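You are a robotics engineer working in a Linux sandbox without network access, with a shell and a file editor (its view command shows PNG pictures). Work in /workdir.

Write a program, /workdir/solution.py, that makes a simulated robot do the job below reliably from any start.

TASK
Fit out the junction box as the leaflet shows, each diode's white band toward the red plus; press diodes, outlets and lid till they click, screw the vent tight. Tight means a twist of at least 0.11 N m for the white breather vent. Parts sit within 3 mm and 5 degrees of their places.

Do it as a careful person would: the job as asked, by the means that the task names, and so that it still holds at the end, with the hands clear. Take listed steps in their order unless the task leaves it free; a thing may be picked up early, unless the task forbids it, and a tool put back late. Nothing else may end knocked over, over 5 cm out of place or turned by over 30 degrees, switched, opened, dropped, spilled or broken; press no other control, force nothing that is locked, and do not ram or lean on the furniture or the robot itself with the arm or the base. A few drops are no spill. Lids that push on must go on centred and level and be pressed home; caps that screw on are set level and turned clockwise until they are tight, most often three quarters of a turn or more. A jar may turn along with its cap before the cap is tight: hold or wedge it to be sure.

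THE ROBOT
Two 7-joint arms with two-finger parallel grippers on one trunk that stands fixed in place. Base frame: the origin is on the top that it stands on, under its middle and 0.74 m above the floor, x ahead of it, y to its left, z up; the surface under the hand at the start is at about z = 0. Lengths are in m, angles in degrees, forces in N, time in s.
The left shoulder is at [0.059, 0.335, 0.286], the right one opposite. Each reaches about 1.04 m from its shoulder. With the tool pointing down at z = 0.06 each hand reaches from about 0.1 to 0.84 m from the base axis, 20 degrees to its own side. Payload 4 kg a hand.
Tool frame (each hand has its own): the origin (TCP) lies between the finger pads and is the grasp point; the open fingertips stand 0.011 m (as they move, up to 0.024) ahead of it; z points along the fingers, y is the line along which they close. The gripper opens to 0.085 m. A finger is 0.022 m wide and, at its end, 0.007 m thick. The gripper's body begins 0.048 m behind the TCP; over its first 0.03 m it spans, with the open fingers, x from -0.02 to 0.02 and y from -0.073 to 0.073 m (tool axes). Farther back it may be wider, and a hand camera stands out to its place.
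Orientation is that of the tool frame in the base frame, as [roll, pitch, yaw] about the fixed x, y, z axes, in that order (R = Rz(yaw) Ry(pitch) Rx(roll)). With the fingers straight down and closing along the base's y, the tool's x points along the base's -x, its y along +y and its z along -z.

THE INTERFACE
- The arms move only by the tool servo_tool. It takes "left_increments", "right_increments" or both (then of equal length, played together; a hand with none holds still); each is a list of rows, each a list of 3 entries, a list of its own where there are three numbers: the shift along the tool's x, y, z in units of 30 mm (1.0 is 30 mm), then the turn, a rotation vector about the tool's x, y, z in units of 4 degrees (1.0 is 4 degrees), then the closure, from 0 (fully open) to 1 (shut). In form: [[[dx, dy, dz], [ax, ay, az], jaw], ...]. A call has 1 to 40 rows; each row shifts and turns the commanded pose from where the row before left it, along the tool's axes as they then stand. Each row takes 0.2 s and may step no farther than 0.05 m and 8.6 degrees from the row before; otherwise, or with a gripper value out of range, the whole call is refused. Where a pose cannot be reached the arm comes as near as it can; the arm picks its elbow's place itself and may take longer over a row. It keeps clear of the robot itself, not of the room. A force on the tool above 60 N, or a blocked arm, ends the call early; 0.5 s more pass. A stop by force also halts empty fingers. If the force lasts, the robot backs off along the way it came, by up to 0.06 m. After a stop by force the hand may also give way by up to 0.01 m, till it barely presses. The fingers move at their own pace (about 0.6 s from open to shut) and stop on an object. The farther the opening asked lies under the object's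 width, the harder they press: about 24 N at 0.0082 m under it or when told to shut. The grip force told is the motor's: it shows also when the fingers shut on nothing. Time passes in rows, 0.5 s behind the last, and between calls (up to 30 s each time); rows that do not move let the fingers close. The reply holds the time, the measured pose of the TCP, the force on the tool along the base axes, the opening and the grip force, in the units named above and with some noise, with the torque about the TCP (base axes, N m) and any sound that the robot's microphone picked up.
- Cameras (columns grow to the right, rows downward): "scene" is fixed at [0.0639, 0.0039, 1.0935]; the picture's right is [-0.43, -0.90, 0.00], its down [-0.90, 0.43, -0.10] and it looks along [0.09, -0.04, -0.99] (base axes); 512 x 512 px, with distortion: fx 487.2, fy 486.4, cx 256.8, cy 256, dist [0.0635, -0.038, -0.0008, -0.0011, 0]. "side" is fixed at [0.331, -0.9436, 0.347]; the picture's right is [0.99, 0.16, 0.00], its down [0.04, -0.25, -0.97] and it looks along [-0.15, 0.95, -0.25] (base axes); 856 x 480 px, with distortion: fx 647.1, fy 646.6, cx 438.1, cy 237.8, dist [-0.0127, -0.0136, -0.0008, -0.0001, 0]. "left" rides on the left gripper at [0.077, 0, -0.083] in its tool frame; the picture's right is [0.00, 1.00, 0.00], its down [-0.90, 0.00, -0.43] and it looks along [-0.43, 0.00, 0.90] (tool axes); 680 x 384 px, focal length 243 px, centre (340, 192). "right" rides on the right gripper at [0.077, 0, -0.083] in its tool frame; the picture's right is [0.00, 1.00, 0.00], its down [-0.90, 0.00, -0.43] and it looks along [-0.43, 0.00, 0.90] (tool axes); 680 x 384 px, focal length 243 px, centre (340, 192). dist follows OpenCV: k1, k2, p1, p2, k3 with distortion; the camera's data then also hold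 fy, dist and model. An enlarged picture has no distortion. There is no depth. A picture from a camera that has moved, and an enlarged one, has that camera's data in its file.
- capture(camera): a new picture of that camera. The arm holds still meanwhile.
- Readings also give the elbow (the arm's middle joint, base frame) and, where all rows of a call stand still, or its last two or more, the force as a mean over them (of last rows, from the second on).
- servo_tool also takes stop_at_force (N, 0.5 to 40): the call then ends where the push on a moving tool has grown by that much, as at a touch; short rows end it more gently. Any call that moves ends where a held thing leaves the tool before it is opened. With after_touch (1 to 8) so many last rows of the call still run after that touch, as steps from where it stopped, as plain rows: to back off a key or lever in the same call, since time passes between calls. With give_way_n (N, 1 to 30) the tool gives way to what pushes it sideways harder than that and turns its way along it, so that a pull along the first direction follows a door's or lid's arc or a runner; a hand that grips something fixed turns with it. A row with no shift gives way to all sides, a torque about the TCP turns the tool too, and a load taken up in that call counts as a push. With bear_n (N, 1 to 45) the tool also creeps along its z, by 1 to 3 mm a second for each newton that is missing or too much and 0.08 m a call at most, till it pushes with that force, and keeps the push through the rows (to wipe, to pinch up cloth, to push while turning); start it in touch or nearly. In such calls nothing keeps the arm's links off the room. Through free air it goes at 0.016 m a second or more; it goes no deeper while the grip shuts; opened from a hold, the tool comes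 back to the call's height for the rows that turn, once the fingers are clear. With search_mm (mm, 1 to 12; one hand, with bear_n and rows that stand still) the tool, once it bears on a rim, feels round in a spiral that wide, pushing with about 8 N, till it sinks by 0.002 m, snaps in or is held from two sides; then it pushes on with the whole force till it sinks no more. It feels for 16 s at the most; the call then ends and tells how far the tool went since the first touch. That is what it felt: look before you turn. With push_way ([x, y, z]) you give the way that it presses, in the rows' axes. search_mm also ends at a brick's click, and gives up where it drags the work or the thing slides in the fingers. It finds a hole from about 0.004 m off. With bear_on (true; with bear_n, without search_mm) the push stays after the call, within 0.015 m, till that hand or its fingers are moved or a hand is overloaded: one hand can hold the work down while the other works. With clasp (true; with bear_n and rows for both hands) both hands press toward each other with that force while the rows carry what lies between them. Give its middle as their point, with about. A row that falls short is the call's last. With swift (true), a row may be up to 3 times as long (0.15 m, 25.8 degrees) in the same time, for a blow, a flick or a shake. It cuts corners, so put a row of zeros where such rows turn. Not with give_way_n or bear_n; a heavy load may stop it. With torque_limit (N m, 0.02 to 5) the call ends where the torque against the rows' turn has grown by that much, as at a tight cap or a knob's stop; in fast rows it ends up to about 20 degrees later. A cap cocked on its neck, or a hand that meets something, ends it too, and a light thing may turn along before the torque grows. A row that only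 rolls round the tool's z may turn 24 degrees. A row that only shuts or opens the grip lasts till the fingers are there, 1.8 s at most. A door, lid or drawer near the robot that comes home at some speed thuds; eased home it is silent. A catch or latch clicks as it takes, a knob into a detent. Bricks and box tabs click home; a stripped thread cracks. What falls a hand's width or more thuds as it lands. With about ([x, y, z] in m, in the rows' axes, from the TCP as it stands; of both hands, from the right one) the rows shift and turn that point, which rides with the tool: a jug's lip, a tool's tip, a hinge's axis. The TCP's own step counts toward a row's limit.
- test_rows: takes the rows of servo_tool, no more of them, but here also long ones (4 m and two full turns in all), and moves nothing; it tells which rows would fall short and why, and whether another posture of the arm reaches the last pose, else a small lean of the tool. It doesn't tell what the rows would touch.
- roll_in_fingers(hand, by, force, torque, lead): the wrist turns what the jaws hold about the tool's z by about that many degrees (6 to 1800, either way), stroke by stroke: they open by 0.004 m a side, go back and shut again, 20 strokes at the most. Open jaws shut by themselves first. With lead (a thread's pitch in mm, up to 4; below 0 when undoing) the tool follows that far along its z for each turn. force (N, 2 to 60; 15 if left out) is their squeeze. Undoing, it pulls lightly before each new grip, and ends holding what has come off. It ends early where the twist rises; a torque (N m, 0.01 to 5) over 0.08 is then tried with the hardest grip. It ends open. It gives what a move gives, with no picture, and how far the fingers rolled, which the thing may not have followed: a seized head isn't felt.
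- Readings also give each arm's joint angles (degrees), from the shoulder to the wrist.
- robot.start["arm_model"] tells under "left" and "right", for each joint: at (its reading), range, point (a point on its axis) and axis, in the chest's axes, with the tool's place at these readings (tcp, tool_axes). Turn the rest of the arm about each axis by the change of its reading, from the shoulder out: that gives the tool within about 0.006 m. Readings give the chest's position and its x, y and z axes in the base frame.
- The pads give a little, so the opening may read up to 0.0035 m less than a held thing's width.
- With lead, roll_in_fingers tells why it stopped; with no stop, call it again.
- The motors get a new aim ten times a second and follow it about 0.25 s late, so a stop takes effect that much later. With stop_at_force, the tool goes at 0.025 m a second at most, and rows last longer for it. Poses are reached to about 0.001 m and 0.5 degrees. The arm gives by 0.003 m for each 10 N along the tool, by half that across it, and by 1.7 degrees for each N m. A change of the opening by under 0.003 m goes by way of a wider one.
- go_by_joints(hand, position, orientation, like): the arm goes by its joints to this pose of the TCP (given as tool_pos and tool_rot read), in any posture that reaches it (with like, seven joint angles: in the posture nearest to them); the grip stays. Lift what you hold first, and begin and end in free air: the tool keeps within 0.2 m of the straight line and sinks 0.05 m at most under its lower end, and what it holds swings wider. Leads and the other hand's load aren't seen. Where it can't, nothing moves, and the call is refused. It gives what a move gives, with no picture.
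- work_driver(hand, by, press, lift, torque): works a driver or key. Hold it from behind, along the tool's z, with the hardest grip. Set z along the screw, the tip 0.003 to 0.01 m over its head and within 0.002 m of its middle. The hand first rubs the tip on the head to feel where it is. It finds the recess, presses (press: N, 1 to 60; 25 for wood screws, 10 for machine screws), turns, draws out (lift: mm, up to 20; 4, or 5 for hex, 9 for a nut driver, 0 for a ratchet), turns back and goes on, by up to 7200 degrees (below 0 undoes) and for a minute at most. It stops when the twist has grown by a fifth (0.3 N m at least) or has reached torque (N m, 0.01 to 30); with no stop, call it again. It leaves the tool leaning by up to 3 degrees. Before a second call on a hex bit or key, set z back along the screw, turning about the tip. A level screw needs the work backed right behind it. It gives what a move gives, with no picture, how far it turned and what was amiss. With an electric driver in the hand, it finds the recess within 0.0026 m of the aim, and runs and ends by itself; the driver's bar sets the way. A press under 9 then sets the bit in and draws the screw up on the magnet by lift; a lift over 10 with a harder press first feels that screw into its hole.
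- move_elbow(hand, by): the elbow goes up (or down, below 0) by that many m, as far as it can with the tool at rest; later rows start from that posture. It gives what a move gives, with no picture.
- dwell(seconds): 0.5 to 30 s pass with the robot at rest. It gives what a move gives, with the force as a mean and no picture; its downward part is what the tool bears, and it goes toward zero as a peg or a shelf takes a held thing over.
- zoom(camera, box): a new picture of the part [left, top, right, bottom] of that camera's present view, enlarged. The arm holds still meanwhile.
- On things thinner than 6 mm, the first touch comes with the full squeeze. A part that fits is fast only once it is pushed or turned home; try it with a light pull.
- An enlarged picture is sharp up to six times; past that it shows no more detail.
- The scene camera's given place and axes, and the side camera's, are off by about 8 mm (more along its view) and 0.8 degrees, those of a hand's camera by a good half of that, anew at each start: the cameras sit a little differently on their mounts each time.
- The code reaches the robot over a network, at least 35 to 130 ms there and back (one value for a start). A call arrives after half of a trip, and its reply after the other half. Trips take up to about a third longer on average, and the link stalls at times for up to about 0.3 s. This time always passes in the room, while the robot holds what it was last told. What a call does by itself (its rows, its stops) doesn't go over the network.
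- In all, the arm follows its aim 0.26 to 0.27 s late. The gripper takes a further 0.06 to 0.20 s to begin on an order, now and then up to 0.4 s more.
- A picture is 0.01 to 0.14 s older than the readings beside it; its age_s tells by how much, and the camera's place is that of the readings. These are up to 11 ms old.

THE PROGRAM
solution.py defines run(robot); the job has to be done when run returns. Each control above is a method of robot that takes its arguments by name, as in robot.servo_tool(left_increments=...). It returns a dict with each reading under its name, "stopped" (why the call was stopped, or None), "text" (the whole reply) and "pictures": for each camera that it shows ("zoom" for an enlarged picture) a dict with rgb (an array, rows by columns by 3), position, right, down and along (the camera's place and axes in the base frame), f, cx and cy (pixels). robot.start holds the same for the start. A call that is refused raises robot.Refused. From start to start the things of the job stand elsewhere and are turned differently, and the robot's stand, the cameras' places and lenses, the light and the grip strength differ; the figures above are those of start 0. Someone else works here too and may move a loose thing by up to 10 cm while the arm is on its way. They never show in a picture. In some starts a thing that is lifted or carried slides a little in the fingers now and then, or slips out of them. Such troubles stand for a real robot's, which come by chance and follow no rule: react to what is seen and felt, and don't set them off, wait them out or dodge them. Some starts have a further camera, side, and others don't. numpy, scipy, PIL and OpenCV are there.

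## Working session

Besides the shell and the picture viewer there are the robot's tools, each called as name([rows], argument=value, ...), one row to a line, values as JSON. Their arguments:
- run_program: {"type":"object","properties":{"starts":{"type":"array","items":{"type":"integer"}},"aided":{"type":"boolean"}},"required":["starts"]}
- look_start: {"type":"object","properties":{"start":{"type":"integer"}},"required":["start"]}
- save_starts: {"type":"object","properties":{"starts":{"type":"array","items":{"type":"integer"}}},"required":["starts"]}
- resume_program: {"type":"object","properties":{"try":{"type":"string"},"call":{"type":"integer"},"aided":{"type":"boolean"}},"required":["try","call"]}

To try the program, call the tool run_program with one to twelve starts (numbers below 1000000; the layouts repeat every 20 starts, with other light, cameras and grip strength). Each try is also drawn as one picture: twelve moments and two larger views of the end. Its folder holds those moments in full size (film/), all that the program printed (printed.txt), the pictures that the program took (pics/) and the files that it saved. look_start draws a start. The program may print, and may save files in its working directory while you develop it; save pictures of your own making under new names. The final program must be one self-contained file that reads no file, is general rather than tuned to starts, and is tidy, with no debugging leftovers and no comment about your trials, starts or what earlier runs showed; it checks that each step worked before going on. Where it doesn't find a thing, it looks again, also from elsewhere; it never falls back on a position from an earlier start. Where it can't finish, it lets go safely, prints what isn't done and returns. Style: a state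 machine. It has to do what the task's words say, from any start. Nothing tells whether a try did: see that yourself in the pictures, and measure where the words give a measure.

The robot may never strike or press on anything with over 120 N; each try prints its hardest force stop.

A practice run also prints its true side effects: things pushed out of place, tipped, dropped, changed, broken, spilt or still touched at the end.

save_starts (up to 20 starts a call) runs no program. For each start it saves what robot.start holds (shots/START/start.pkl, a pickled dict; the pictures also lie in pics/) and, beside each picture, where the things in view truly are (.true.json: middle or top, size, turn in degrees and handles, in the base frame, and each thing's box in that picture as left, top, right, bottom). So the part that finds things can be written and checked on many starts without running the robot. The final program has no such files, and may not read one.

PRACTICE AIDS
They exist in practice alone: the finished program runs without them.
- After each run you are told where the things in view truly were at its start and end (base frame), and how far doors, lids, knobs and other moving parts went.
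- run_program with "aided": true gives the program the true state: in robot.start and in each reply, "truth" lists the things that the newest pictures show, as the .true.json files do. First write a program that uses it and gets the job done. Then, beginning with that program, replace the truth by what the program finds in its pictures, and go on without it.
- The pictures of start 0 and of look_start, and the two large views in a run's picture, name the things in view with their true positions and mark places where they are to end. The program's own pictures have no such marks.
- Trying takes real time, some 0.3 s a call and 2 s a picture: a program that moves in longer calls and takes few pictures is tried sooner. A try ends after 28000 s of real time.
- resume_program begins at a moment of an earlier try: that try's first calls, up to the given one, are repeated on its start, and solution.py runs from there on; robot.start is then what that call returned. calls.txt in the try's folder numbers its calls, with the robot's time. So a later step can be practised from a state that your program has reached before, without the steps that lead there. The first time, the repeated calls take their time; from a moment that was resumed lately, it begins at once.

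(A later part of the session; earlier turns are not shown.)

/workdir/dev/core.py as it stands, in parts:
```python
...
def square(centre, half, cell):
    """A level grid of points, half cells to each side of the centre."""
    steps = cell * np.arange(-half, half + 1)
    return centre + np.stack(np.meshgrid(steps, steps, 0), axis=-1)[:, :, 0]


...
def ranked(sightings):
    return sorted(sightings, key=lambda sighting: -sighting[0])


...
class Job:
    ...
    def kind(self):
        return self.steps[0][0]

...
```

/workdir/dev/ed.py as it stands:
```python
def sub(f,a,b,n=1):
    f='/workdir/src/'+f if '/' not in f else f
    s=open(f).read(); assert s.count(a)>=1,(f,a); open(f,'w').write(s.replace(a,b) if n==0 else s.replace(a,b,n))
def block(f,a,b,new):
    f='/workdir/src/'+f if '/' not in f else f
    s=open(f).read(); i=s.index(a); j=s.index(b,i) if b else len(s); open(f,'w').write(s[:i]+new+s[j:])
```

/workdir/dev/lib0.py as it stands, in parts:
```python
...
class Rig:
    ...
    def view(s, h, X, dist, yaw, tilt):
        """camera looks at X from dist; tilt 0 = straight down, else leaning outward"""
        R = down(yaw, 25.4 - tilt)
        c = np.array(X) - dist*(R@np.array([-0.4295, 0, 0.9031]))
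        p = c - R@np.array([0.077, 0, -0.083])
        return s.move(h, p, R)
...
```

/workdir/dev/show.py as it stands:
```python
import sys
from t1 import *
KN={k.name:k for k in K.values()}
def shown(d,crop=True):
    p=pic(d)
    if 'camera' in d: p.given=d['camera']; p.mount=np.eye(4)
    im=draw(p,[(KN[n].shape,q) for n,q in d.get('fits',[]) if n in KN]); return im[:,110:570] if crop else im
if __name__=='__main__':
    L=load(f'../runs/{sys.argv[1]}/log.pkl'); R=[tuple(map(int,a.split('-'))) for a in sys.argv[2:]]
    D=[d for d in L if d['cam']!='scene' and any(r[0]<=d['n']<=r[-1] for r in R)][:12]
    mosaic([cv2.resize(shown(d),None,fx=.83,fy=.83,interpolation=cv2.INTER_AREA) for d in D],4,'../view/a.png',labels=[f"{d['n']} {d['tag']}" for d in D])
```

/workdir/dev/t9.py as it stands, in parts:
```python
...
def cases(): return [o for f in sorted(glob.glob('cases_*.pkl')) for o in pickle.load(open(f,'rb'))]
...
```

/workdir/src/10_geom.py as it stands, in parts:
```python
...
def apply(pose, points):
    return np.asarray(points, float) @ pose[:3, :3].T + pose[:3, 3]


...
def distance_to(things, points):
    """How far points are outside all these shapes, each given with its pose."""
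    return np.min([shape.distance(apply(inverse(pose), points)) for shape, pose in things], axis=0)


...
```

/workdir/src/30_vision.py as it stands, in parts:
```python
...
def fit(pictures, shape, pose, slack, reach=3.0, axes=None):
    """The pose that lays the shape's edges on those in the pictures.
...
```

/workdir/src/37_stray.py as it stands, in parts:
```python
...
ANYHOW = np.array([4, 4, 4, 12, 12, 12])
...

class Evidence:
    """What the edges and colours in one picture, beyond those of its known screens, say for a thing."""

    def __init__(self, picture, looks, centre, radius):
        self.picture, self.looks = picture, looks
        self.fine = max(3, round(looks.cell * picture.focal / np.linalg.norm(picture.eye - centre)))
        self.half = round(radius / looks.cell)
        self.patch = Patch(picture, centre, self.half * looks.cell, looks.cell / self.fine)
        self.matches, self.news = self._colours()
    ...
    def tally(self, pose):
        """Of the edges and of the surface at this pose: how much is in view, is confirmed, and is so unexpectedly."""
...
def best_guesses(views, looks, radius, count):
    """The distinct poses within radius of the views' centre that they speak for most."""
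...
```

```bash
cd /workdir && cat src/50_bench.py src/60_grip.py && sed -n 1,300p src/70_job.py
```

```text
# ---------------------------------------------------------------- the bench and what stands on it

DISTRICTS = [(x, y) for y in (0, -350, 350) for x in (125, 465)]
DISTRICT_RADIUS = 180
MAST = [rod("grey", (0, 0), 110, (0, 50)), rod("grey", (0, 0), 90, (0, 900)), box("grey", (0, 75), 70, (75, 115))]


def overview(robot, mount):
    """The scene camera's whole view, pieced together from enlarged pictures."""
    whole = dict(robot.start["pictures"]["scene"])
    size = np.array(np.shape(whole["rgb"])[1::-1])
    whole.update({key: 3 * whole[key] for key in ("f", "cx", "cy")}, rgb=np.zeros((*3 * size[::-1], 3), np.uint8))
    for corner in itertools.product((0, 0.325, 0.65), repeat=2):
        window = np.r_[size * corner, size * corner + 0.35 * size].round().astype(int).tolist()
        tile = robot.zoom(camera="scene", box=window)["pictures"]["zoom"]
        scale = whole["f"] / tile["f"]
        shift = [whole[key] - 0.5 - scale * (tile[key] - 0.5) for key in ("cx", "cy")]
        cv2.warpAffine(np.asarray(tile["rgb"], np.uint8), np.c_[scale * np.eye(2), shift], (3 * size).tolist(),
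                       whole["rgb"], borderMode=cv2.BORDER_TRANSPARENT)
    return Picture(whole, mount)


def comb(picture, kind, ups):
    """Sightings of the thing all over the bench, one to a place, the best first."""
    distinct = []
    for merit, pose in ranked(s for centre in DISTRICTS for s in locate([picture], kind, ups, centre, DISTRICT_RADIUS)):
        if merit > 0.25 and all(np.linalg.norm(apply(pose - other, kind.middle)) > 20 for other in distinct):
            distinct.append(pose)
    return distinct


class Chart:
    """A quantity over the cells of a patch."""

    def __init__(self, patch, values):
        self.patch, self.values = patch, values

    def at(self, points):
        cells = (points - self.patch.centre) / self.patch.cell + self.patch.half
        return ndimage.map_coordinates(self.values, [cells[..., 1], cells[..., 0]], order=1, mode="nearest")


def gaps(patch, free):
    """A chart of how far it is to the nearest cell that is not free; below zero within those."""
    return Chart(patch, patch.cell * (ndimage.distance_transform_edt(free) - ndimage.distance_transform_edt(~free)))


class Bench:
    """Where the bench is bare, and where big things such as the leaflets rise from it."""

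    def __init__(self, picture, housing):
        patch = Patch(picture, housing[:3, 3], 700, 3)
        bare = patch.maps["bench"] > 0.3
        regions = ndimage.label(ndimage.binary_opening(bare))[0]
        self.gaps = gaps(patch, (regions > 0) & (np.bincount(regions.ravel())[regions] > 800))
        big = ndimage.distance_transform_edt(self.gaps.values > -90) * patch.cell < 92
        self.heights = Chart(patch, -1.5 * self.gaps.values * big * (patch.points[..., 0] > housing[0, 3]))

    def occupy(self, place, radius):
        away = np.linalg.norm((self.gaps.patch.points - place)[..., :2], axis=-1)
        self.gaps.values = np.minimum(self.gaps.values, away - radius)

    def room(self, points):
        """How far points are from the big things."""
        heights = self.heights.at(points)
        return np.where(heights > 1, 0.55 * (points[:, 2] - heights), np.inf)


def clutter_around(pictures, centre, known):
    """Gaps to whatever covers the bench near the centre, other than the known shapes."""
    free = False
    for picture in pictures:
        patch = Patch(picture, (centre[0], centre[1], 4), 70, 0.7)
        covered = np.any([~patch.paint(shape, pose, patch.half)["bench"] for shape, pose in known], axis=0)
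        free = free | (patch.maps["bench"] > 0.1) | ndimage.binary_dilation(covered, iterations=3)
    return gaps(patch, ~ndimage.binary_opening(~free, iterations=3))
# ---------------------------------------------------------------- ways to hold a part

@dataclass
class Grip:
    """A way to hold a part, and what for."""
    pose: np.ndarray         # the tool in the part's frame
    width: float
    opening: float
    cost: float
    next_up: object = None   # the part's axis that points up when it is set down; None if it goes to its seat


def grip_pose(kind, span, ups, lean, flip, rise, slide):
    """The tool astride the span, as deep as the fingertips can go whichever of the ups points up."""
    pose = np.eye(4)
    pose[:3, :3] = np.column_stack([np.cross(ups[0], flip * span.axis), flip * span.axis, -ups[0]])
    tip = span.centre + slide * pose[:3, 0]
    pose = pose @ frame(turn=lean * Y)
    tip += 7 * pose[:3, 2]
    for up in ups:
        floor = kind.shelf if len(ups) == 1 and up[2] > 0 else (kind.shape.corners @ up).min() + 2.2
        tip += up * max(0.0, floor + 11 * abs(pose[:3, 0] @ up) - tip @ up)
    pose[:3, 3] = tip + rise * ups[0] - fingertip(span.width) * pose[:3, 2]
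    return pose


def uses(kind, span, up):
    """Yields what a span serves for while that axis is up: the next axis up, the hand's lean, its flip, a cost."""
    for flip in BOTH:
        for lean in (0, 12, -12, 24, -24, 34, -34):
            if up[2] > 0 and span.fits_in:
                yield None, lean, flip, abs(lean)
            yield up, lean, flip, 50 + abs(lean) / 2
        for lean in (-40, 50):
            next_up = np.round(np.cross(flip * span.axis, up) * np.sign(lean), 6)
            if next_up[2] > up[2] and any(np.allclose(next_up, steady) for steady in kind.ups):
                yield next_up, lean, flip, 0


def grips(kind, up):
    """All ways to take a part that lies with that axis up, the best first."""
    ways = []
    for span in kind.spans:
        if abs(span.axis @ up) > 0.01:
            continue
        for next_up, lean, flip, cost in uses(kind, span, up):
            ups = [up] if next_up is None or next_up is up else [up, next_up]
            for rise, slide, gap in itertools.product((0, 2.5, 5), (0, 5, -5, 10, -10), (6, 3)):
                if kind is VENT and next_up is None and (lean or slide):
                    continue     # the vent is screwed in about the tool's own axis
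                ways.append(Grip(grip_pose(kind, span, ups, lean, flip, rise, slide), span.width,
                                 min(WIDEST, span.width + 2 * gap),
                                 cost + rise ** 2 + 0.4 * slide ** 2 + 6 - gap, next_up))
    return sorted(ways, key=lambda grip: grip.cost)


@lru_cache(maxsize=None)
def hand_points(opening):
    hand = Shape(fingers(opening) + HAND_BODY, 4.0)
    return np.vstack([hand.points, hand.corners])


def closes_freely(kind, grip):
    """Whether the fingers meet the part at the span's ends and nowhere else."""
    return kind.shape.distance(apply(grip.pose, hand_points(grip.width + 3))).min() > 0.9


def squeeze(room):
    """What it costs to work with so little room."""
    return 10 * max(0.0, 3.5 - room) ** 2
# ---------------------------------------------------------------- the job

IN_HAND = np.array([2, 0.3, 0.25, 0.7, 4, 1.5])
IN_NEST = np.array([1, 1, 0, 0, 0, 1])
IN_SEAT = np.array([0.5, 0.5, 0.2, 0.5, 0.5, 1])
TIGHT, THREAD = 0.16, 1.5    # the twist asked of the vent in N m, and its thread's pitch
SETBACKS_A_STEP = 20
SEARCH_GRID = np.array(list(itertools.product((330, 180, 480, 30), (0, -160, 160, -320, 320, -480, 480), [0.0])))


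def stretch(arm, place):
    """How far a place is from where the arm works best."""
    return abs(np.linalg.norm((place - arm.shoulder)[:2]) - 430)


class State(Enum):
    SURVEY = auto()
    CALIBRATE = auto()
    FIND = auto()
    PICK = auto()
    SET_DOWN = auto()
    CARRY = auto()
    INSERT = auto()
    PRESS = auto()
    SCREW = auto()
    CHECK = auto()
    RECOVER = auto()
    GIVE_UP = auto()
    FINISH = auto()
    DONE = auto()


AFTER_TROUBLE = {State.GIVE_UP: State.FINISH, State.FINISH: State.DONE}


class Job:
    """The state machine: each state is the method of its name, which returns the next state."""

    def __init__(self, robot):
        self.robot = robot
        self.arms = [Arm(robot, name) for name in ("left", "right")]
        self.trunk = Shape(MAST + [rod("white", arm.shoulder[:2], 110, (0, 360)) for arm in self.arms], 100)
        self.steps = list(STEPS)
        self.fitted = []             # each fitted part's shape and seat
        self.setbacks = 0
        self.scene_mount = np.eye(4)
        self.scene = self.bench = self.housing = None
        self.sighted = []            # where the scene's camera, uncorrected, has the housing, if it has it
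        self.visited = []            # places looked at since the scene's picture was taken
        self.last_seen = None        # where the part in work was seen or left
        self.suspects = []           # places near which it may have fallen
        self.clicked = False         # whether it has clicked in its seat
        self.failed = []             # tool poses at which a pick came to nothing
        self.part = self.clutter = self.grip = self.seat = None
        self.held = None             # the part in the tool's frame

    def run(self):
        state = State.SURVEY
        while state is not State.DONE:
            try:
                state = getattr(self, state.name.lower())()
            except (Setback, self.robot.Refused) as trouble:
                print(f"{state.name.lower()}: {trouble}")
                self.setbacks += 1
                state = AFTER_TROUBLE.get(state, State.RECOVER)
            if self.setbacks >= SETBACKS_A_STEP and state in (State.RECOVER, State.FIND):
                state = State.GIVE_UP
        print("Not done: " + ", ".join(kind.name for kind, _ in self.steps) if self.steps else "All parts are fitted.")

    # ------------------------------------------------------------ what is known

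    @property
    def kind(self):
        return self.steps[0][0]

    def assembly(self):
        """The housing and the fitted parts with their poses, once the housing's is known well."""
        if self.bench is None:
            return []
        return [(HOUSING.shape, self.housing)] + [(shape, self.housing @ seat) for shape, seat in self.fitted]

    def room(self, tool, opening, clutter=None):
        """How much room the hand has at that pose."""
        points = apply(tool, hand_points(opening))
        low = points[points[:, 2] < max(70, points[:, 2].min() + 1)]
        rooms = [self.trunk.distance(points), 4 * low[:, 2]]
        if self.bench:
            rooms += [self.bench.room(points), distance_to(self.assembly(), low)]
        if clutter:
            rooms += [np.maximum(clutter.at(low), (low[:, 2] - 20) / 4)]
        return min(room.min() for room in rooms)

    def off_seat(self):
        """The held part's pose as seen from its seat."""
        return inverse(self.housing @ self.seat) @ self.arm.pose @ self.held

    def lies_flat(self):
        """Whether the part lies squarely on the bench."""
        return self.upward()[0] > 0.99 and apply(self.part, self.kind.shape.corners)[:, 2].min() < 1.5

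    def stays_in_seat(self):
        """Whether the part lies in the way into its seat, and is not to be taken out again."""
        seat = self.housing @ frame(self.steps[0][1])
        seat = raised(seat, np.clip(self.part[2, 3] - seat[2, 3], 0, min(self.kind.inside, 5)))
        return ((self.clicked or self.kind is VENT or len(self.failed) < 2)
                and any(alike(seat, pose, 1.5, 9) for pose in self.kind.twins(self.part)))

    def upward(self):
        """How nearly one of the part's steady sides is up, that side, and the twin pose for which it is."""
        return max(((pose[2, :3] @ up, up, pose) for pose in self.kind.twins(self.part) for up in self.kind.ups),
                   key=lambda option: round(option[0], 6))

    def holding(self):
        """Whether the fingers, told to shut on a part, still have something between them."""
        if self.held is not None:
            self.arm.open_to(0)
        return self.held is not None and self.arm.opening > 2

    def failures(self, arm, tool):
        """How often that arm has failed at poses much like this one."""
        return sum(alike(pose, tool, 60, 8) + 0.5 * alike(pose, tool, 60, 70) for other, pose in self.failed if other is arm)

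    # ------------------------------------------------------------ moving

    def travel(self, goal, height=CRUISE):
        def room(tool):
            return self.bench.room(apply(tool, hand_points(WIDEST))).min() if self.bench else np.inf

        self.arm.travel(goal, height, room)

    def bring(self, pose):
        """Takes the held part to a pose, passing over the box."""
        top = max(apply(place, shape.corners)[:, 2].max() for shape, place in self.assembly())
        self.travel(pose @ inverse(self.held), top + 10 + apply(self.held, self.kind.shape.corners)[:, 2].max())

    def park(self):
        if not alike(self.arm.pose, self.arm.berth, 20, 180):
            self.travel(self.arm.berth, 180)

    def use(self, arm):
        if arm is not self.arm:
            self.park()
            self.arm = arm

    def let_go(self):
        self.arm.open_to(max(self.grip.width, self.arm.opening) + 8)
        self.last_seen = apply(self.arm.pose @ self.held, self.kind.middle)
        self.held = None
        self.arm.rise(25)

    # ------------------------------------------------------------ looking

    def viewpoints(self, arm, place, radius):
        """Two poses that show all within radius of the place from different sides, or None."""
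        options, height = [], max(CRUISE, 2.1 * radius)
        ring = np.array([frame(turn=side * Z)[:3, 0] for side in range(0, 360, 30)])
        for side, heading in itertools.product(ring, range(0, 360, 30)):
            pose = hand_pose((0, 0, height), heading)
            pose[:2, 3] = (place + 0.65 * height * side - apply(pose, arm.lens.eye))[:2]
            joints = arm.posture(pose)
            in_view = arm.lens.contains(arm.lens.project(apply(inverse(pose), place + radius * ring))).all()
            if in_view and joints is not None and not self.failures(arm, pose) and self.room(pose, WIDEST) > 25:
                hidden = hidden_by(self.assembly(), apply(pose, arm.lens.eye), place + 8 * ring).mean()
                options.append((pose, side, arm.sign * joints[6], hidden))
        pairs = []
        for first, second in itertools.permutations(options, 2):
            poses, sides, spins, hidden = zip(first, second)
            if dot(*sides) < 0.8:
                turning = abs(spins[0] - arm.spin) + abs(spins[1] - spins[0])
                pairs.append((turning + 200 * dot(*sides) + 600 * sum(hidden), poses))
        return min(pairs, key=lambda pair: pair[0])[1] if pairs else None

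    def visit(self, place, radius):
        """Takes the handiest arm to each of two viewpoints of the place, yielding at each."""
        def effort(arm):
            return stretch(arm, place) + 100 * (arm is not self.arm)

        for arm in sorted(self.arms, key=effort):
            poses = self.viewpoints(arm, place, radius)
            if poses:
                self.use(arm)
                arm.closure = 0.0
                for pose in poses:
                    self.failed.append((arm, pose))
                    self.travel(pose)
                    self.failed.pop()
                    yield
                return

    def views(self, place, radius):
        """Pictures of all within radius of the place, from two sides."""
        return [self.arm.look(place, radius + 27, self.assembly()) for _ in self.visit(place, radius)]

    def scan(self, kind, place):
        """Places where the thing may be, from a wide look around this one; the highest first."""
        pictures = self.views(place, 105)
        sightings = locate(pictures, kind, kind.ups, place, 95)[:3] if pictures else []
        if pictures and self.bench:
            sightings += rummage(pictures, kind, place, 90, self.assembly())[:1]
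        places = [apply(pose, kind.middle) for merit, pose in sightings if merit > 0.25]
        return sorted(places, key=lambda found: -round(found[2] / 5))

    def leads(self):
        """Yields places where the part may be, looking ever harder."""
        kind = self.kind
        while self.suspects:
            places = self.scan(kind, self.suspects[0])
            del self.suspects[0]
            yield from places
        if self.last_seen is not None:
            yield self.last_seen
        for afresh in (False, True):
            if afresh:
                self.park()
                self.scene, self.visited = overview(self.robot, self.scene_mount), []
                self.bench = Bench(self.scene, self.housing)
            for pose in comb(self.scene, kind, kind.ups if afresh else [Z]) if self.scene else []:
                place = apply(pose, kind.middle)
                if all(np.linalg.norm(place - other) > 15 for other in self.visited):
                    yield place
        for place in [self.housing[:3, 3], *SEARCH_GRID]:
            yield from self.scan(kind, place)

    def inspect(self, place):
        """Looks closely at a place; tells whether the part in work lies there."""
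        kind = self.kind
        pictures = self.views(place, kind.radius + 18)
        sightings = locate(pictures, kind, kind.ups, place, 30) if pictures else []
        if pictures and not any(merit > 0.6 for merit, _ in sightings):
            anyhow = rummage(pictures, kind, place, kind.radius + 15, self.assembly())
            sightings = ranked(sightings + [(0.85 * merit, pose) for merit, pose in anyhow])
        if not sightings or sightings[0][0] < 0.4:
            return False
        self.part = sightings[0][1]
        self.last_seen = apply(self.part, kind.middle)
        self.clutter = clutter_around(pictures, self.last_seen, self.assembly() + [(kind.shape, self.part)])
        return True

    def glimpse(self, pose, slack, axes=None):
        """The part's pose from a close look at where it should be; None if it is not there."""
        picture = self.arm.look(apply(pose, self.kind.middle), self.kind.radius + 10, self.assembly())
        pose = fit([picture], self.kind.shape, pose, slack, 2.5, axes)
        return pose if agreement(picture, self.kind.shape, pose) > 0.55 else None

    def follow(self):
        """Measures the lying part anew from where the hand is, unless the box is in the way."""
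        eye = apply(self.arm.pose, self.arm.lens.eye)
        edges = apply(self.part, self.kind.shape.outline(apply(inverse(self.part), eye))[0])
        if hidden_by(self.assembly(), eye, edges).mean() < 0.35:
            self.part = self.sight(self.part, ON_BENCH)

    def sight(self, pose, slack, axes=None):
        pose = self.glimpse(pose, slack, axes)
        if pose is None:
            raise Setback(f"the {self.kind.name} is not where it should be")
        return pose

    def sits_at(self, seat):
        pose = self.glimpse(seat, IN_SEAT)
        return pose is not None and alike(pose, seat, 2, 4)

    def sight_in_hand(self, shift, turn):
        """Measures the part in the fingers anew, and that it has moved there by no more than this."""
        if abs(self.arm.opening - self.grip.width) > 4:
            raise Setback(f"the fingers do not hold the {self.kind.name}")
        tool, pads = self.arm.pose, inverse(self.held) @ PADS
        self.held = inverse(tool) @ self.sight(tool @ self.held, IN_HAND, tool @ PADS)
        if not alike(PADS, self.held @ pads, shift, turn):
            raise Setback(f"the {self.kind.name} has slid in the fingers")

    # ------------------------------------------------------------ choosing

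    def seat_for(self, arm, grip):
        """Of the seat's twin poses the one that suits the arm and the grip, or None."""
        options = []
        for seat in self.kind.twins(frame(self.steps[0][1])):
            joints = arm.posture(self.housing @ seat @ grip.pose)
            if joints is not None:
                options.append((-abs(joints[6]), seat))
        return next((seat for _, seat in ranked(options)
                     if self.room(self.housing @ seat @ grip.pose, grip.width + 6) > 0.5), None)

    def choose_grip(self):
        """The best arm and grip for the part as it lies, and the seat that goes with them."""
        _, up, self.part = self.upward()
        ways = grips(self.kind, up)
        if not self.lies_flat():
            ways = [grip for grip in ways if (grip.next_up is None) == self.stays_in_seat()]
        best, lowest = None, 400
        for grip, arm in itertools.product(ways, self.arms):
            if grip.cost > lowest:
                break
            tool = self.part @ grip.pose
            joints = arm.posture(tool)
            if joints is None or arm.posture(backed_off(tool, 70)) is None:
                continue
            cost = grip.cost + (abs(arm.sign * joints[6] - arm.spin) / 100 if arm is self.arm else 15)
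            cost += 20 * self.failures(arm, tool) + stretch(arm, tool[:3, 3]) / 10
            cost += squeeze(self.room(tool, grip.opening, self.clutter)) if cost < lowest else 0
```

```bash
cd /workdir && sed -n 300,545p src/70_job.py
```

```text
            cost += squeeze(self.room(tool, grip.opening, self.clutter)) if cost < lowest else 0
            if cost < lowest and closes_freely(self.kind, grip):
                seat = self.seat_for(arm, grip) if grip.next_up is None else None
                if seat is not None or grip.next_up is not None:
                    best, lowest = (arm, grip, seat), cost
        if best is None:
            raise Setback(f"no grip reaches the {self.kind.name}")
        return best

    def suits(self, arm, tool, opening):
        """Whether the arm can work at that pose over bare bench."""
        return (arm.posture(tool) is not None and arm.posture(raised(tool, 70)) is not None
                and not self.failures(arm, tool) and self.room(tool, opening, self.bench.gaps) > 3.5)

    def choose_spot(self, up):
        """A pose on bare bench where the held part can be left with that axis up, and be taken again."""
        arm, kind = self.arm, self.kind
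        places = np.array(list(itertools.product(range(160, 460, 15), range(-330, 331, 15), [0])), float)
        costs = [np.linalg.norm(place - arm.pose[:3, 3]) / 10 + stretch(arm, place) / 5 for place in places]
        costs -= np.minimum(self.bench.gaps.at(places), kind.radius + 40)
        next_grips = [grip for grip in grips(kind, up) if grip.cost == 0]
        for place in places[np.argsort(costs)]:
            options = []
            for heading in range(0, 360, 15):
                spot = frame(place, heading * Z) @ kind.resting(up)
                tool = spot @ inverse(self.held)
                if (self.bench.gaps.at(apply(spot, kind.shape.corners)).min() > 6
                        and self.suits(arm, tool, self.grip.opening)
                        and any(self.suits(taker, spot @ grip.pose, grip.opening)
                                for taker in self.arms for grip in next_grips)):
                    joints = arm.posture(tool)
                    options.append((abs(arm.sign * joints[6] - arm.spin) + abs(joints[4]), heading, spot))
            if options:
                return min(options)[2]
        raise Setback("there is no room to set the part down")

    def way_out(self):
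        """The least level shift after which the part can be lifted without catching on the box."""
        column = np.vstack([apply(raised(self.part, lift), self.kind.shape.points[::3]) for lift in range(2, 40, 6)])

        def cost(shift):
            return np.linalg.norm(shift) + squeeze(distance_to(self.assembly(), column + shift).min())

        shifts = [-length * self.housing[:3, 0] for length in range(0, 30, 3)]
        return min(shifts, key=cost)

    # ------------------------------------------------------------ the states

    def survey(self):
        for self.arm in self.arms:
            self.park()
        self.scene_mount[:] = np.eye(4)
        self.scene = overview(self.robot, self.scene_mount)
        self.sighted = [pose[:3, 3] for pose in comb(self.scene, HOUSING, [Z])[:1]]
        scanned = (place for cell in SEARCH_GRID for place in self.scan(HOUSING, cell))
        place = next(itertools.chain(self.sighted, scanned), None)
        if place is None:
            self.setbacks += SETBACKS_A_STEP // 2
            raise Setback("the housing is not to be seen")
        self.housing = frame(place * (1, 1, 0))
        return State.CALIBRATE

    def calibrate(self):
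        """Finds how each camera sits on its mount, from several views of the empty housing."""
        rough = self.housing[:3, 3]
        for arm in self.arms:
            self.use(arm)
            pictures, poses = [], []
            for spin, aside, height in ((-80, 0, 110), (-80, 90, 210), (80, -90, 210), (80, 0, 110)):
                self.travel(hand_pose(rough + height * Z, arm.bearing(rough) + 180 + spin) @ frame((-30, aside, 0)))
                picture = arm.look(rough + 20 * Z, 110)
                for _, pose in locate([picture], HOUSING, [Z], rough, 45)[:1]:
                    pictures.append(picture)
                    poses.append(fit_at_any_depth(picture, HOUSING.shape, levelled(pose)))
            if len(pictures) < 3:
                raise Setback("the hand's camera does not find the housing")
            self.housing = fit_mount(pictures, HOUSING.shape, poses)
            if min(agreement(picture, HOUSING.shape, self.housing) for picture in pictures) < 0.55:
                raise Setback("the views of the housing disagree")
        for place in self.sighted:
            self.scene_mount[:] = inverse(self.scene.given) @ frame(self.housing[:3, 3] - place) @ self.scene.given
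        self.bench = Bench(self.scene, self.housing)
        return State.FIND

    def find(self):
        for place in self.leads():
            if self.bench.room(place[None] * (1, 1, 0))[0] > 0:
                found = self.inspect(place)
                self.visited.append(place)
                if found:
                    return State.PICK
        self.setbacks += SETBACKS_A_STEP // 2
        raise Setback(f"no {self.kind.name} is to be seen")

    def pick(self):
        arm, self.grip, self.seat = self.choose_grip()
        grip, stays = self.grip, self.stays_in_seat()
        self.failed.append((arm, self.part @ grip.pose))
        self.use(arm)
        arm.closure = 1 - grip.opening / WIDEST
        self.travel(backed_off(self.part @ grip.pose, 55))
        for distance in (20, 0):
            self.follow()
            if not arm.feel(backed_off(self.part @ grip.pose, distance), 5):
                raise Setback(f"the fingers meet something beside the {self.kind.name}")
        self.follow()
        arm.open_to(0)
        self.held = inverse(arm.pose) @ self.part
        self.held[1, 3] -= (self.held @ grip.pose @ PADS)[1, 3]
        if abs(arm.opening - grip.width) > 4:
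            self.let_go()
            raise Setback(f"the fingers do not close on the {self.kind.name} as they should")
        if stays:
            return State.INSERT
        shift = self.way_out()
        if shift.any() and self.lies_flat():
            arm.feel(frame(shift + 1.5 * Z) @ arm.pose, 3)
        arm.rise(12)
        self.sight_in_hand(4, 12)
        self.failed, self.clicked = [], False
        return State.CARRY if grip.next_up is None else State.SET_DOWN

    def set_down(self):
        """Stands the part on bare bench, turned as the grip allows, to take it anew."""
        arm = self.arm
        spot = self.choose_spot(Z if self.grip.next_up is None else self.grip.next_up)
        self.setbacks += 1
        self.failed.append((arm, spot @ inverse(self.held)))
        self.bring(raised(spot, 30))
        self.failed.pop()
        seen = self.glimpse(arm.pose @ self.held, IN_HAND, arm.pose @ PADS)
        if seen is not None:
            self.held = inverse(arm.pose) @ seen
        if arm.feel(raised(spot @ inverse(self.held), 4), 5):
            arm.feel(raised(spot @ inverse(self.held), -4), 1)
        self.let_go()
        self.bench.occupy(self.last_seen, self.kind.radius)
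        return State.FIND

    def carry(self):
        """Brings the part just over its seat, measuring both with the same camera."""
        arm, kind = self.arm, self.kind
        self.bring(raised(self.housing @ self.seat, max(kind.entry + 10, RIM + 10 - self.seat[2, 3])))
        self.sight_in_hand(1.2, 5)
        picture = arm.look(apply(self.housing, 20 * Z), 85, self.assembly()[1:] + [(kind.shape, arm.pose @ self.held)])
        self.housing = fit([picture], HOUSING.shape, self.housing, IN_NEST, 1.5)
        for tolerance in (0.4, 0.5, 0.6, 0.7):
            arm.feel(raised(self.housing @ self.seat @ inverse(self.held), kind.entry + 2.5), 5)
            if np.hypot(*self.off_seat()[:2, 3]) < tolerance:
                break
        return State.INSERT

    def insert(self):
        """Lowers the part till it touches, and feels for the way in if it does not sink."""
        arm, kind = self.arm, self.kind
        arm.heard = ""
        arm.feel(raised(arm.pose, -self.off_seat()[2, 3] - 2), 1.5)
        arm.bear(6, 6)
        for force in (10, 12, 14):
            if arm.heard_click or self.off_seat()[2, 3] < min(kind.inside, 5.5):
                break
            arm.bear(force, 5, search_mm=3)
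            arm.bear(force - 2, 8)
        if self.off_seat()[2, 3] > kind.inside and not arm.heard_click:
            raise Setback(f"the {kind.name} does not go in")
        if kind is VENT:
            return State.SCREW
        self.let_go()
        self.clicked |= arm.heard_click
        return State.PRESS if kind.clicks and not self.clicked else State.CHECK

    def press(self):
        """Presses on the part's top with the shut fingers till it clicks."""
        arm, kind = self.arm, self.kind
        top = hand_pose(apply(self.housing @ self.seat, (kind.top + fingertip(0)) * Z), heading_of(arm.pose @ DOWN))
        arm.open_to(0)
        arm.feel(raised(top, arm.pose[2, 3] - top[2, 3]), 5)
        arm.feel(raised(top, -3), 2)
        for force in (22, 32, 42):
            arm.bear(force, 10)
            if arm.heard_click:
                break
        self.clicked = arm.heard_click or arm.pose[2, 3] - top[2, 3] < 0.5
        arm.rise(15)
        arm.open_to(60)
        if not self.clicked:
            raise Setback(f"the {kind.name} does not click")
        return State.CHECK

    def screw(self):
        """Turns the vent clockwise till its twist has risen."""
        arm = self.arm
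        for _ in range(3):
            arm.reading = self.robot.roll_in_fingers(hand=arm.name, by=900, force=15, torque=TIGHT, lead=THREAD)
            if arm.reading["stopped"]:
                break
        reason = arm.reading["stopped"] or "the twist does not rise"
        self.let_go()
        if "rose to the torque" not in reason:
            raise Setback(f"the vent is not tight: {reason}")
        return State.CHECK

    def check(self):
        """Looks whether the part sits in its seat, if need be from several sides."""
        seat = self.housing @ self.seat
        views = itertools.chain([None], self.visit(apply(seat, self.kind.middle), self.kind.radius))
        if not any(self.sits_at(seat) for _ in views):
            raise Setback(f"the {self.kind.name} does not sit in its seat")
        self.fitted.append((self.steps.pop(0)[0].shape, self.seat))
        self.setbacks, self.last_seen, self.clicked, self.failed = 0, None, False, []
        return State.FIND if self.steps else State.FINISH

    def recover(self):
        """Backs off, and sets down what is still held; a part that is gone is first sought in the box."""
        arm = self.arm
        if self.bench is None:
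            return State.SURVEY
        if self.held is not None and np.linalg.norm((arm.pose - self.housing)[:2, 3]) < 200:
            self.suspects = [apply(self.housing, 20 * Z)]
        if self.holding():
            arm.rise(20)
            return State.SET_DOWN
        if self.held is not None:
            self.held = self.scene = self.last_seen = None
        arm.rise(max(0.0, CRUISE - arm.pose[2, 3]))
        return State.FIND

    def give_up(self):
        if self.holding():
            self.set_down()
        return State.FINISH

    def finish(self):
        """Lowers what may still be held till it touches, and takes the hand away."""
        if self.holding():
            self.arm.feel(raised(self.arm.pose, -self.arm.pose[2, 3]), 5)
            self.let_go()
        self.arm.rise(max(0.0, CRUISE - self.arm.pose[2, 3]))
        self.park()
        return State.DONE


def run(robot):
    Job(robot).run()
```

```bash
cd /workdir && ls . dev runs 2>/dev/null | head -120; cat dev/build.sh dev/ed.py dev/trace.py dev/watch.py dev/e7.py dev/tr.sh dev/t13.py
```

```text
.:
dev
pics
runs
shots
solution.py
src
start0
view

dev:
ba0.py
ba1.py
ba2.py
build.sh
cases_019.pkl
cases_020.pkl
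core.py
e1.py
e2.py
e3.py
e4.py
e5.py
e6.py
e7.py
ed.py
lib0.py
mkcases.py
mkres.py
mos.py
mount0.npy
old_stray.txt
res.py
show.py
show2.py
t1.py
t10.py
t11.py
t12.py
t13.pkl
t13.py
t2.py
t3.py
t4.py
t5.py
t6.py
t7.py
t8.py
t9.pkl
t9.py
tr.sh
trace.py
truth.py
u.py
watch.py

runs:
003_start0
004_start0
005_start0
006_start0
007_start0
008_start0
009_start0
010_start21
010_start26
010_start29
011_start16
011_start18
011_start4
011_start5
012_start10
013_start3
013_start30
014_start12
014_start3
015_start0
015_start1
015_start16
015_start18
015_start2
015_start4
015_start5
015_start7
015_start8
015_start9
016_start0
017_start0
018_start18
019_start1
019_start11
019_start13
019_start3
019_start4
019_start6
020_start0
020_start14
020_start15
020_start17
020_start19
020_start2
020_start3
020_start4
020_start8
#!/bin/bash
# usage: build.sh [extra dev files...]
cd /workdir
python3 - "$@" <<'P'
import sys,glob
parts=[open(f).read().strip('\n') for f in sorted(glob.glob('src/*.py'))]
core='\n\n\n'.join(parts)+'\n'
open('dev/core.py','w').write(core)
open('solution.py','w').write(core+''.join('\n\n'+open(f).read() for f in sys.argv[1:]))
P
def sub(f,a,b,n=1):
    f='/workdir/src/'+f if '/' not in f else f
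    s=open(f).read(); assert s.count(a)>=1,(f,a); open(f,'w').write(s.replace(a,b) if n==0 else s.replace(a,b,n))
def block(f,a,b,new):
    f='/workdir/src/'+f if '/' not in f else f
    s=open(f).read(); i=s.index(a); j=s.index(b,i) if b else len(s); open(f,'w').write(s[:i]+new+s[j:])
import pickle as _pk, time as _tm
class Tap:
    """dev only: logs calls and keeps pictures"""
    def __init__(s, robot, verbose=True):
        s._r = robot; s.start = robot.start; s.Refused = robot.Refused; s.log = []; s.tag = ''; s.n = 0; s.t0 = _tm.time(); s.v = verbose; s.truth = robot.start.get('truth'); s.last = robot.start; s.lines = []
    def say(s, *a):
        s.lines.append(' '.join(str(np.round(x, 2).tolist()) if isinstance(x, (np.ndarray, np.floating, float)) else str(x) for x in a))
    def __getattr__(s, name):
        f = getattr(s._r, name)
        def g(**kw):
            r = f(**kw); s.n += 1
            s.truth = r.get('truth', s.truth)
            for k, v in r['pictures'].items():
                d = dict(v); d['rgb'] = cv2.imencode('.jpg', np.asarray(v['rgb'])[:, :, ::-1], [cv2.IMWRITE_JPEG_QUALITY, 97, cv2.IMWRITE_JPEG_SAMPLING_FACTOR, 0x111111])[1]
                d.update(tag=s.tag, cam=kw.get('camera'), n=s.n, truth=r.get('truth'), read={a: b for a, b in s.last.items() if a.startswith(('left_', 'right_'))}); s.log.append(d)
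            if 'time' in r:
                s.last = r
                h = kw.get('hand') or ('left' if 'left_increments' in kw else 'right')
                txt = ' | '.join(l for l in r['text'].split('\n') if (l.split(':')[0] not in s.start or l.startswith('stopped')) and not l.startswith(('right joints', 'left joints', 'stops so far')))
                opt = {k: v for k, v in kw.items() if 'incr' not in k and k not in ('hand', 'position', 'orientation', 'like')}
                s.say(' #%d' % s.n, r['time'], '' if name == 'servo_tool' else name, h[0], opt or '', (np.array(r[h+'_tool_pos'])*1000).round(1), 'F', r[h+'_ft_force'], 'M', r[h+'_moment'], 'w', round(r[h+'_gripper_width']*1000, 1), r[h+'_gripper_force'], txt.replace("the force on the tool changed by as much as was asked; the commanded pose now lies on the row's line, as far along as the tool got", 'TOUCH'))
            elif name == 'test_rows' and 'short' in r['text']: s.say(' #%d' % s.n, r['text'], s.last['left_joint angles'], s.last['right_joint angles'])
            return r
        return g
    def save(s):
        _pk.dump(s.log, open('log.pkl', 'wb')); open('trace.txt', 'w').write('\n'.join(s.lines)+'\n'); print('real %.0f s' % (_tm.time()-s.t0))
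_fit, _locate, _rummage = fit, locate, rummage
def _err(a, b): d = inverse(b) @ a; return np.r_[d[:3, 3], turn_of(d)]
_KINDS = (HOUSING, BLOCK, DIODE, RED_OUTLET, BLUE_OUTLET, LID, VENT)
RESUME = None
def watched(robot, cls=None):
    global fit, locate, rummage
    R = Tap(robot); depth = [0]
    def fit(pictures, shape, pose, *a, **k):
        q = _fit(pictures, shape, pose, *a, **k)
        if not depth[0] and R.tag != 'calibrate':
            name = ([k.name for k in _KINDS if k.shape is shape]+['other'])[0]
            R.log[-1].setdefault('fits', []).append((name, q)); R.log[-1]['camera'] = pictures[-1].camera
            R.say('   fit', name, _err(q, pose), agreement(pictures[-1], shape, q))
        return q
    def locate(pictures, kind, *a, **k):
        depth[0] += 1; r = _locate(pictures, kind, *a, **k); depth[0] -= 1
        if len(pictures) > 1:
            R.say('   locate', kind.name, [(round(float(m), 2), p[:3, 3].round(1).tolist(), p[2, :3].round(2).tolist()) for m, p in r[:2]])
            for d, p in zip(R.log[-len(pictures):], pictures):
                d['camera'] = p.camera; d['place'] = a[1]
                if r: d.setdefault('fits', []).append((kind.name, r[0][1]))
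        return r
    def rummage(pictures, kind, *a, **k):
        depth[0] += 1; r = _rummage(pictures, kind, *a, **k); depth[0] -= 1
        R.say('   rummage #%d' % R.n, kind.name, round(a[1]), [(round(float(m), 2), apply(p, kind.middle).round().tolist(), p[2, :3].round(2).tolist()) for m, p in r[:2]])
        for d, p in zip(R.log[-len(pictures):], pictures):
            d['camera'] = p.camera; d['place'] = a[0]; d['rum'] = (kind.name, a[0], a[1], r[:1])
            if r: d['fits'] = [(kind.name, r[0][1])]
        return r
    job = (cls or Job)(R); R.snaps = {}
    def wrap(name):
        f = getattr(job, name)
        def g():
            R.tag = name; R.say('==', name.upper(), job.kind.name if job.steps else '', 'call', R.n, 'cpu %.0f' % _tm.process_time())
            R.snaps[R.n] = _pk.loads(_pk.dumps(dict(state=name, done=len(job.fitted), seats=[s for _, s in job.fitted], arm=job.arm.name, grip=job.grip and vars(job.grip),
                arms=[(a.mount, a.lens.given, a.closure) for a in job.arms], **{k: getattr(job, k) for k in ('housing', 'held', 'seat', 'part', 'last_seen', 'scene_mount')})))
            try: return f()
            except (Setback, R.Refused) as e: R.say('!! SETBACK', e); raise
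            finally:
                if name == 'pick' and job.grip: R.say('   grip', job.arm.name, job.grip.width, job.grip.opening, job.grip.cost, job.grip.next_up)
        setattr(job, name, g)
    for s in State:
        if s is not State.DONE: wrap(s.name.lower())
    off = job.off_seat; last = [0]
    def off_seat():
        o = off()
        if last[0] != R.n: R.say('   off', _err(o, np.eye(4))); last[0] = R.n
        return o
    job.off_seat = off_seat
    return R, job
def run(robot):
    R, job = watched(robot)
    try: job.run()
    finally: R.save(); _pk.dump(R.snaps, open('snaps.pkl', 'wb'))
class J(Job):
    dropped = set()
    def carry(self):
        k = len(self.steps)
        if k in self.dropped or k > (9, 7, 5, 4, 3, 2, 1)[int(abs(self.robot.start['left_tool_pos'][0])*1e4) % 7]: return Job.carry(self)
        self.dropped.add(k)
        arm, kind, R = self.arm, self.kind, self.robot
        dice = np.random.default_rng(int(abs(self.housing[0, 3]*1000)) + k)
        at = np.r_[dice.uniform(-55, 45), dice.uniform(-65, 65), 0]
        seat = self.seat.copy(); seat[:3, 3] = at + (0, 0, 62 if kind is VENT else 46)
        if kind is LID: seat[:2, 3] *= 0.7
        self.bring(self.housing @ seat @ frame(turn=(0, 0, dice.uniform(-35, 35))))
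        arm.open_to(85); arm.rise(20); arm.open_to(0)
        R.say('   DROPPED at', at)
        raise Setback('dropped on purpose')
def run(robot):
    R, job = watched(robot, J)
    try: job.run()
    finally: R.save(); _pk.dump(R.snaps, open('snaps.pkl', 'wb'))
#!/bin/bash
# compact trace: only lines with contact, stop texts, and notes
grep -vE "^ #[0-9]+ [0-9.]+  [lr] (\{'stop_at_force': [0-9.]+\})? \[.*w [0-9.]+ [0-9.]+ $" "$1/trace.txt" | sed -E "s/ M \[[^]]*\]//; s/(left|right)_mean force: \[[^]]*\]( \| )?//g; s/, .push_way.: \[[^]]*\]//; s/\{'//g; s/'//g; s/, / /g; s/\(right hand\)|\(left hand\)//; s/stop_at_force/saf/" | cut -c1-${2:-210}
from t9 import *
def okf(o,kind,q): return any(np.linalg.norm(C.apply(q,kind.middle)-c)<3 and abs(np.degrees(np.arccos(np.clip(q[2,2],-1,1)))-tl)<12 for c,tl in o['T'])
def one(o):
    P,known,kind=setup(o); t=time.process_time(); c=o['c']; r=min(o['r'],35)
    if o['r']==90 and o['near']: c=o['near'][0][0]+(15,-12,0)
    S=C.rummage(P,kind,c,r,known); t=time.process_time()-t
    return dict(id=cid(o),name=o['name'],r=round(o['r']),near=len(o['near']),t=round(t),S=[(f,q,okf(o,kind,q)) for f,q in S])
def merit(f):
    T,afloat,sunk=f; seen,conf,new=T
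    return ((conf+new)/2-0.35*seen).sum()*np.interp(afloat,(1,5),(1,.8))*(1-sunk)
def report(R):
    for r in R:
        M=[merit(f) for f,q,k in r['S']]; K=[k for f,q,k in r['S']]
        print(r['id'],r['name'][:5],r['r'],'t',r['t'],'first',K.index(True) if True in K else '-','good %.2f bad %.2f'%(max([m for m,k in zip(M,K) if k]+[-1]),max([m for m,k in zip(M,K) if not k]+[-1])))
if __name__=='__main__':
    O=[o for o in cases() if (any(a==cid(o) for a in sys.argv[1:]) or (o['run'][:3] in sys.argv[1:] and any(c[2]>12.5 for c,t in o['near']) and not (o['run']=='020_start15' and o['G'][0]['n']>400)))]
    with mp.Pool(2) as pool: R=pool.map(one,O,1)
    pickle.dump(R,open('t13.pkl','wb')); report(R)
```

```bash
cd /workdir && cat dev/t9.py dev/mkcases.py dev/show2.py; ls shots | head -50; du -sh runs
```

```text
from show import *
import time,glob,multiprocessing as mp
def setup(o):
    s=o['s']; known=[(C.HOUSING.shape,s['housing'])]+[(k.shape,s['housing']@q) for (k,_),q in zip(C.STEPS,s['seats'])]; P=[]
    for d in o['G']:
        d=dict(d); d['rgb']=cv2.imdecode(d['rgb'],1)[:,:,::-1].copy(); p=pic(d)
        m,g,_=s['arms'][d['cam']=='right']; p.mount=m; p.given=toolpose(d)@g; p.screens+=known; P.append(p)
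    return P,known,KN[o['name']]
def one(o):
    P,known,kind=setup(o); t=time.process_time(); S=C.rummage(P,kind,o['c'],o['r'],known); t=time.process_time()-t
    def ok(q): return any(np.linalg.norm(C.apply(q,kind.middle)-c)<3.5 and abs(np.degrees(np.arccos(np.clip(q[2,2],-1,1)))-tl)<12 for c,tl in o['T'])
    good=[m for m,q in S if ok(q)]; bad=[m for m,q in S if not ok(q)]
    return dict(id=f"{o['run'].replace('start','')}:{o['G'][-1]['n']}",name=o['name'],r=round(o['r']),near=len(o['near']),good=round(max(good+[0]),2),bad=round(max(bad+[0]),2),t=round(t),S=S[:1],G=[q for m,q in S if ok(q)][:1])
def cases(): return [o for f in sorted(glob.glob('cases_*.pkl')) for o in pickle.load(open(f,'rb'))]
def cid(o): return f"{o['run'].replace('start','')}:{o['G'][-1]['n']}"
if __name__=='__main__':
    O=[o for o in cases() if not sys.argv[1:] or any(a==cid(o) or a in o['name'] or a==o['run'][:3] for a in sys.argv[1:])]
    with mp.Pool(2) as pool: R=pool.map(one,O,1)
    pickle.dump(R,open('t9.pkl','wb'))
    pos=[r for r in R if r['near']]; neg=[r for r in R if not r['near']]
    print('POS',len(pos),'right',sum(r['good']>r['bad'] for r in pos),' '.join(f"{r['good']:.2f}" for r in pos if r['good']>r['bad']))
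    W=[r for r in pos if r['good']<=r['bad'] or r['good']<.4]
    for r in W: print('  miss',r['id'],r['name'],r['r'],r['good'],r['bad'])
    print('NEG',len(neg),sorted([(float(r['bad']),r['id']) for r in neg])[::-1][:8],'t',np.mean([r['t'] for r in R]))
    ims=[];lab=[]
    for r in (R if len(R)<=8 else W+sorted(neg,key=lambda r:-r['bad']))[:8]:
        P,known,kind=setup(O[[x['id'] for x in R].index(r['id'])])
        for p in P[:2]: ims.append(cv2.resize(draw(p,[(kind.shape,q) for m,q in r['S']])[:,110:570],None,fx=.83,fy=.83,interpolation=cv2.INTER_AREA)); lab.append(r['id'])
    mosaic(ims,4,'../view/a.png',labels=lab)
"""collect rummage cases from runs -> cases_X.pkl"""
import sys,glob,pickle,numpy as np, core as C
TN={'terminal block':'terminal block','diode':'bypass diode','red outlet':'red cable','blue outlet':'blue cable','lid':'finned lid','vent':'breather'}
out=[]
for f in sorted(glob.glob(f'../runs/{sys.argv[1]}_*/log.pkl')):
    run=f.split('/')[2]; L=pickle.load(open(f,'rb')); S=pickle.load(open(f.replace('log','snaps'),'rb'))
    R=[d for d in L if 'rum' in d]; seen={}; groups=[]
    for d in R:
        if groups and np.allclose(groups[-1][-1]['rum'][1],d['rum'][1]) and groups[-1][-1]['rum'][2]==d['rum'][2] and d['n']-groups[-1][-1]['n']<=4 and len(groups[-1])<int(sys.argv[2]): groups[-1].append(d)
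        else: groups.append([d])
    for G in groups:
        name,c,r,res=G[0]['rum']; s=S[max(k for k in S if k<G[0]['n'])]
        fitted=[C.apply(s['housing']@q,k.middle) for (k,_),q in zip(C.STEPS,s['seats'])]
        T=[(np.array(t['centre'])*1000,t.get('tilt',0)) for t in G[-1]['truth'] if TN[name] in t['name']]
        T=[t for t in T if all(np.linalg.norm(t[0]-m)>4 for m in fitted)]
        near=[t for t in T if np.linalg.norm((t[0]-c)[:2])<r*(1 if r==90 else .6)]
        key=(name,r,tuple(tuple(np.round(t[0]/2)) for t in near)) if near else (name,r,tuple(np.round(c[:2]/150)))
        seen[key]=seen.get(key,0)+1
        if seen[key]<=(2 if near else 1) and (near or (res and res[0][0]>0.3)): out.append(dict(run=run,G=G,s=s,name=name,c=c,r=r,T=T,near=near))
pickle.dump(out,open(f'cases_{sys.argv[1]}.pkl','wb')); print(len(out),sum(bool(o['near']) for o in out))
import sys
from show import *
ims=[];lab=[]
for a in sys.argv[1:]:
    run,ns=a.split(':'); L=pickle.load(open(f'../runs/{run}/log.pkl','rb'))
    for n in ns.split(','):
        d=min((d for d in L if d['cam']!='scene'),key=lambda d:abs(d['n']-int(n))); d=dict(d); d['rgb']=cv2.imdecode(d['rgb'],1)[:,:,::-1].copy()
        ims.append(cv2.resize(shown(d),None,fx=.83,fy=.83,interpolation=cv2.INTER_AREA)); lab.append(f"{run.split('start')[1]}:{d['n']} {d['tag']}")
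mosaic(ims,4,'../view/a.png',labels=lab)
0
1
10
11
12
13
14
15
16
17
18
19
2
3
4
5
6
7
8
9
2.9G	runs
```

View /workdir/start0/pics/000_scene.png

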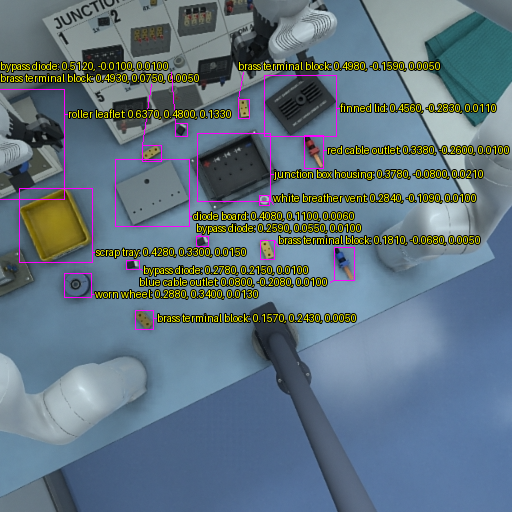

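```bash
cd /workdir && cat > /tmp/e.py <<'E'
from ed import *
block('37_stray.py','def rummage(',None,'''def plausibility(views, pose, known):
    """How well a pose explains the views; less where the thing would float, or lie within the known shapes."""
    looks = views[0].looks
    seen, found, unexpected = np.mean([view.tally(pose) for view in views], axis=0).sum(axis=1)
    edges = apply(pose, looks.kind.shape.points)
    afloat = min(edges[:, 2].min(), distance_to(known, edges).min())
    sunk = np.mean(distance_to(known, apply(pose, looks.skin)) < -1)
    return ((found + unexpected) / 2 - 0.35 * seen) * np.interp(afloat, (1, 5), (1, 0.8)) * (1 - sunk)


def rummage(pictures, kind, centre, radius, known, count=20):
    """Seeks the thing at any height and tilt among the known shapes: (merit, pose), the best first."""
    looks, centre = looks_of(kind), np.array([centre[0], centre[1], 25.0])
    views = [Evidence(picture, looks, centre, 1.2 * (radius + kind.radius) + 25) for picture in pictures]
    sightings = []
    for pose in best_guesses(views, looks, radius, count):
        for reach in (1.5 * looks.cell, 1.5):
            pose = fit(pictures, kind.shape, pose, ANYHOW, reach)
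        sightings.append((plausibility(views, pose, known), pose))
    return ranked(sightings)
''')
sub('37_stray.py','class Evidence:','''looks_of = lru_cache(maxsize=None)(Looks)


class Evidence:''')
sub('20_parts.py','''@dataclass
class Kind:''','''@dataclass(eq=False)
class Kind:''')
E
PYTHONPATH=/workdir/dev python3 /tmp/e.py && dev/build.sh && cd dev && python3 -c "
from t9 import *
O=cases(); print(len(O)); 
import collections
print(collections.Counter((o['run'][:3],o['name'],round(o['r']),bool(o['near'])) for o in O))"
```

```text
184
Counter({('019', 'terminal block', 37, False): 34, ('020', 'diode', 90, False): 30, ('020', 'diode', 31, False): 21, ('019', 'terminal block', 37, True): 20, ('020', 'diode', 90, True): 19, ('019', 'terminal block', 90, True): 15, ('020', 'diode', 31, True): 12, ('020', 'terminal block', 90, False): 6, ('020', 'terminal block', 37, True): 4, ('020', 'terminal block', 37, False): 4, ('020', 'terminal block', 90, True): 4, ('019', 'terminal block', 90, False): 3, ('020', 'lid', 90, False): 3, ('020', 'lid', 90, True): 2, ('020', 'red outlet', 90, True): 2, ('020', 'red outlet', 55, True): 2, ('020', 'vent', 90, True): 1, ('020', 'vent', 29, True): 1, ('020', 'lid', 98, True): 1})
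```

```bash
cd /workdir && cat > /tmp/e.py <<'E'
from ed import *
block('37_stray.py','def rummage(',None,'''def rummage(pictures, kind, centre, radius, known):
    """Seeks the thing at any height and tilt among the known shapes: (merit, pose), the best first."""
    looks, sightings = looks_of(kind), []
    tiles = int(radius / looks.cell / 24) + 1
    reach = radius / tiles
    for middle in square(np.array([centre[0], centre[1], 25.0]), (tiles - 1) / 2, 2 * reach).reshape(-1, 3):
        views = [Evidence(picture, looks, middle, 1.2 * (reach + kind.radius) + 25) for picture in pictures]
        for pose in best_guesses(views, looks, reach, 20 // tiles):
            for span in (1.5 * looks.cell, 1.5):
                pose = fit(pictures, kind.shape, pose, ANYHOW, span)
            sightings.append((plausibility(views, pose, known), pose))
    return ranked(sightings)
''')
sub('/workdir/dev/t9.py',"o['c'],o['r'],known)","o['c'],90 if o['r']==90 else 30,known)")
sub('/workdir/dev/t9.py',"or a==o['run'][:3]","or a==o['run'][:3] or (a=='close' and o['r']!=90) or (a=='wide' and o['r']==90)")
E
PYTHONPATH=/workdir/dev python3 /tmp/e.py && dev/build.sh && cd dev && (OMP_NUM_THREADS=1 python3 t9.py close > /tmp/t9_close.txt 2>&1 &) ; sleep 2; echo started
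```

```text
started
```

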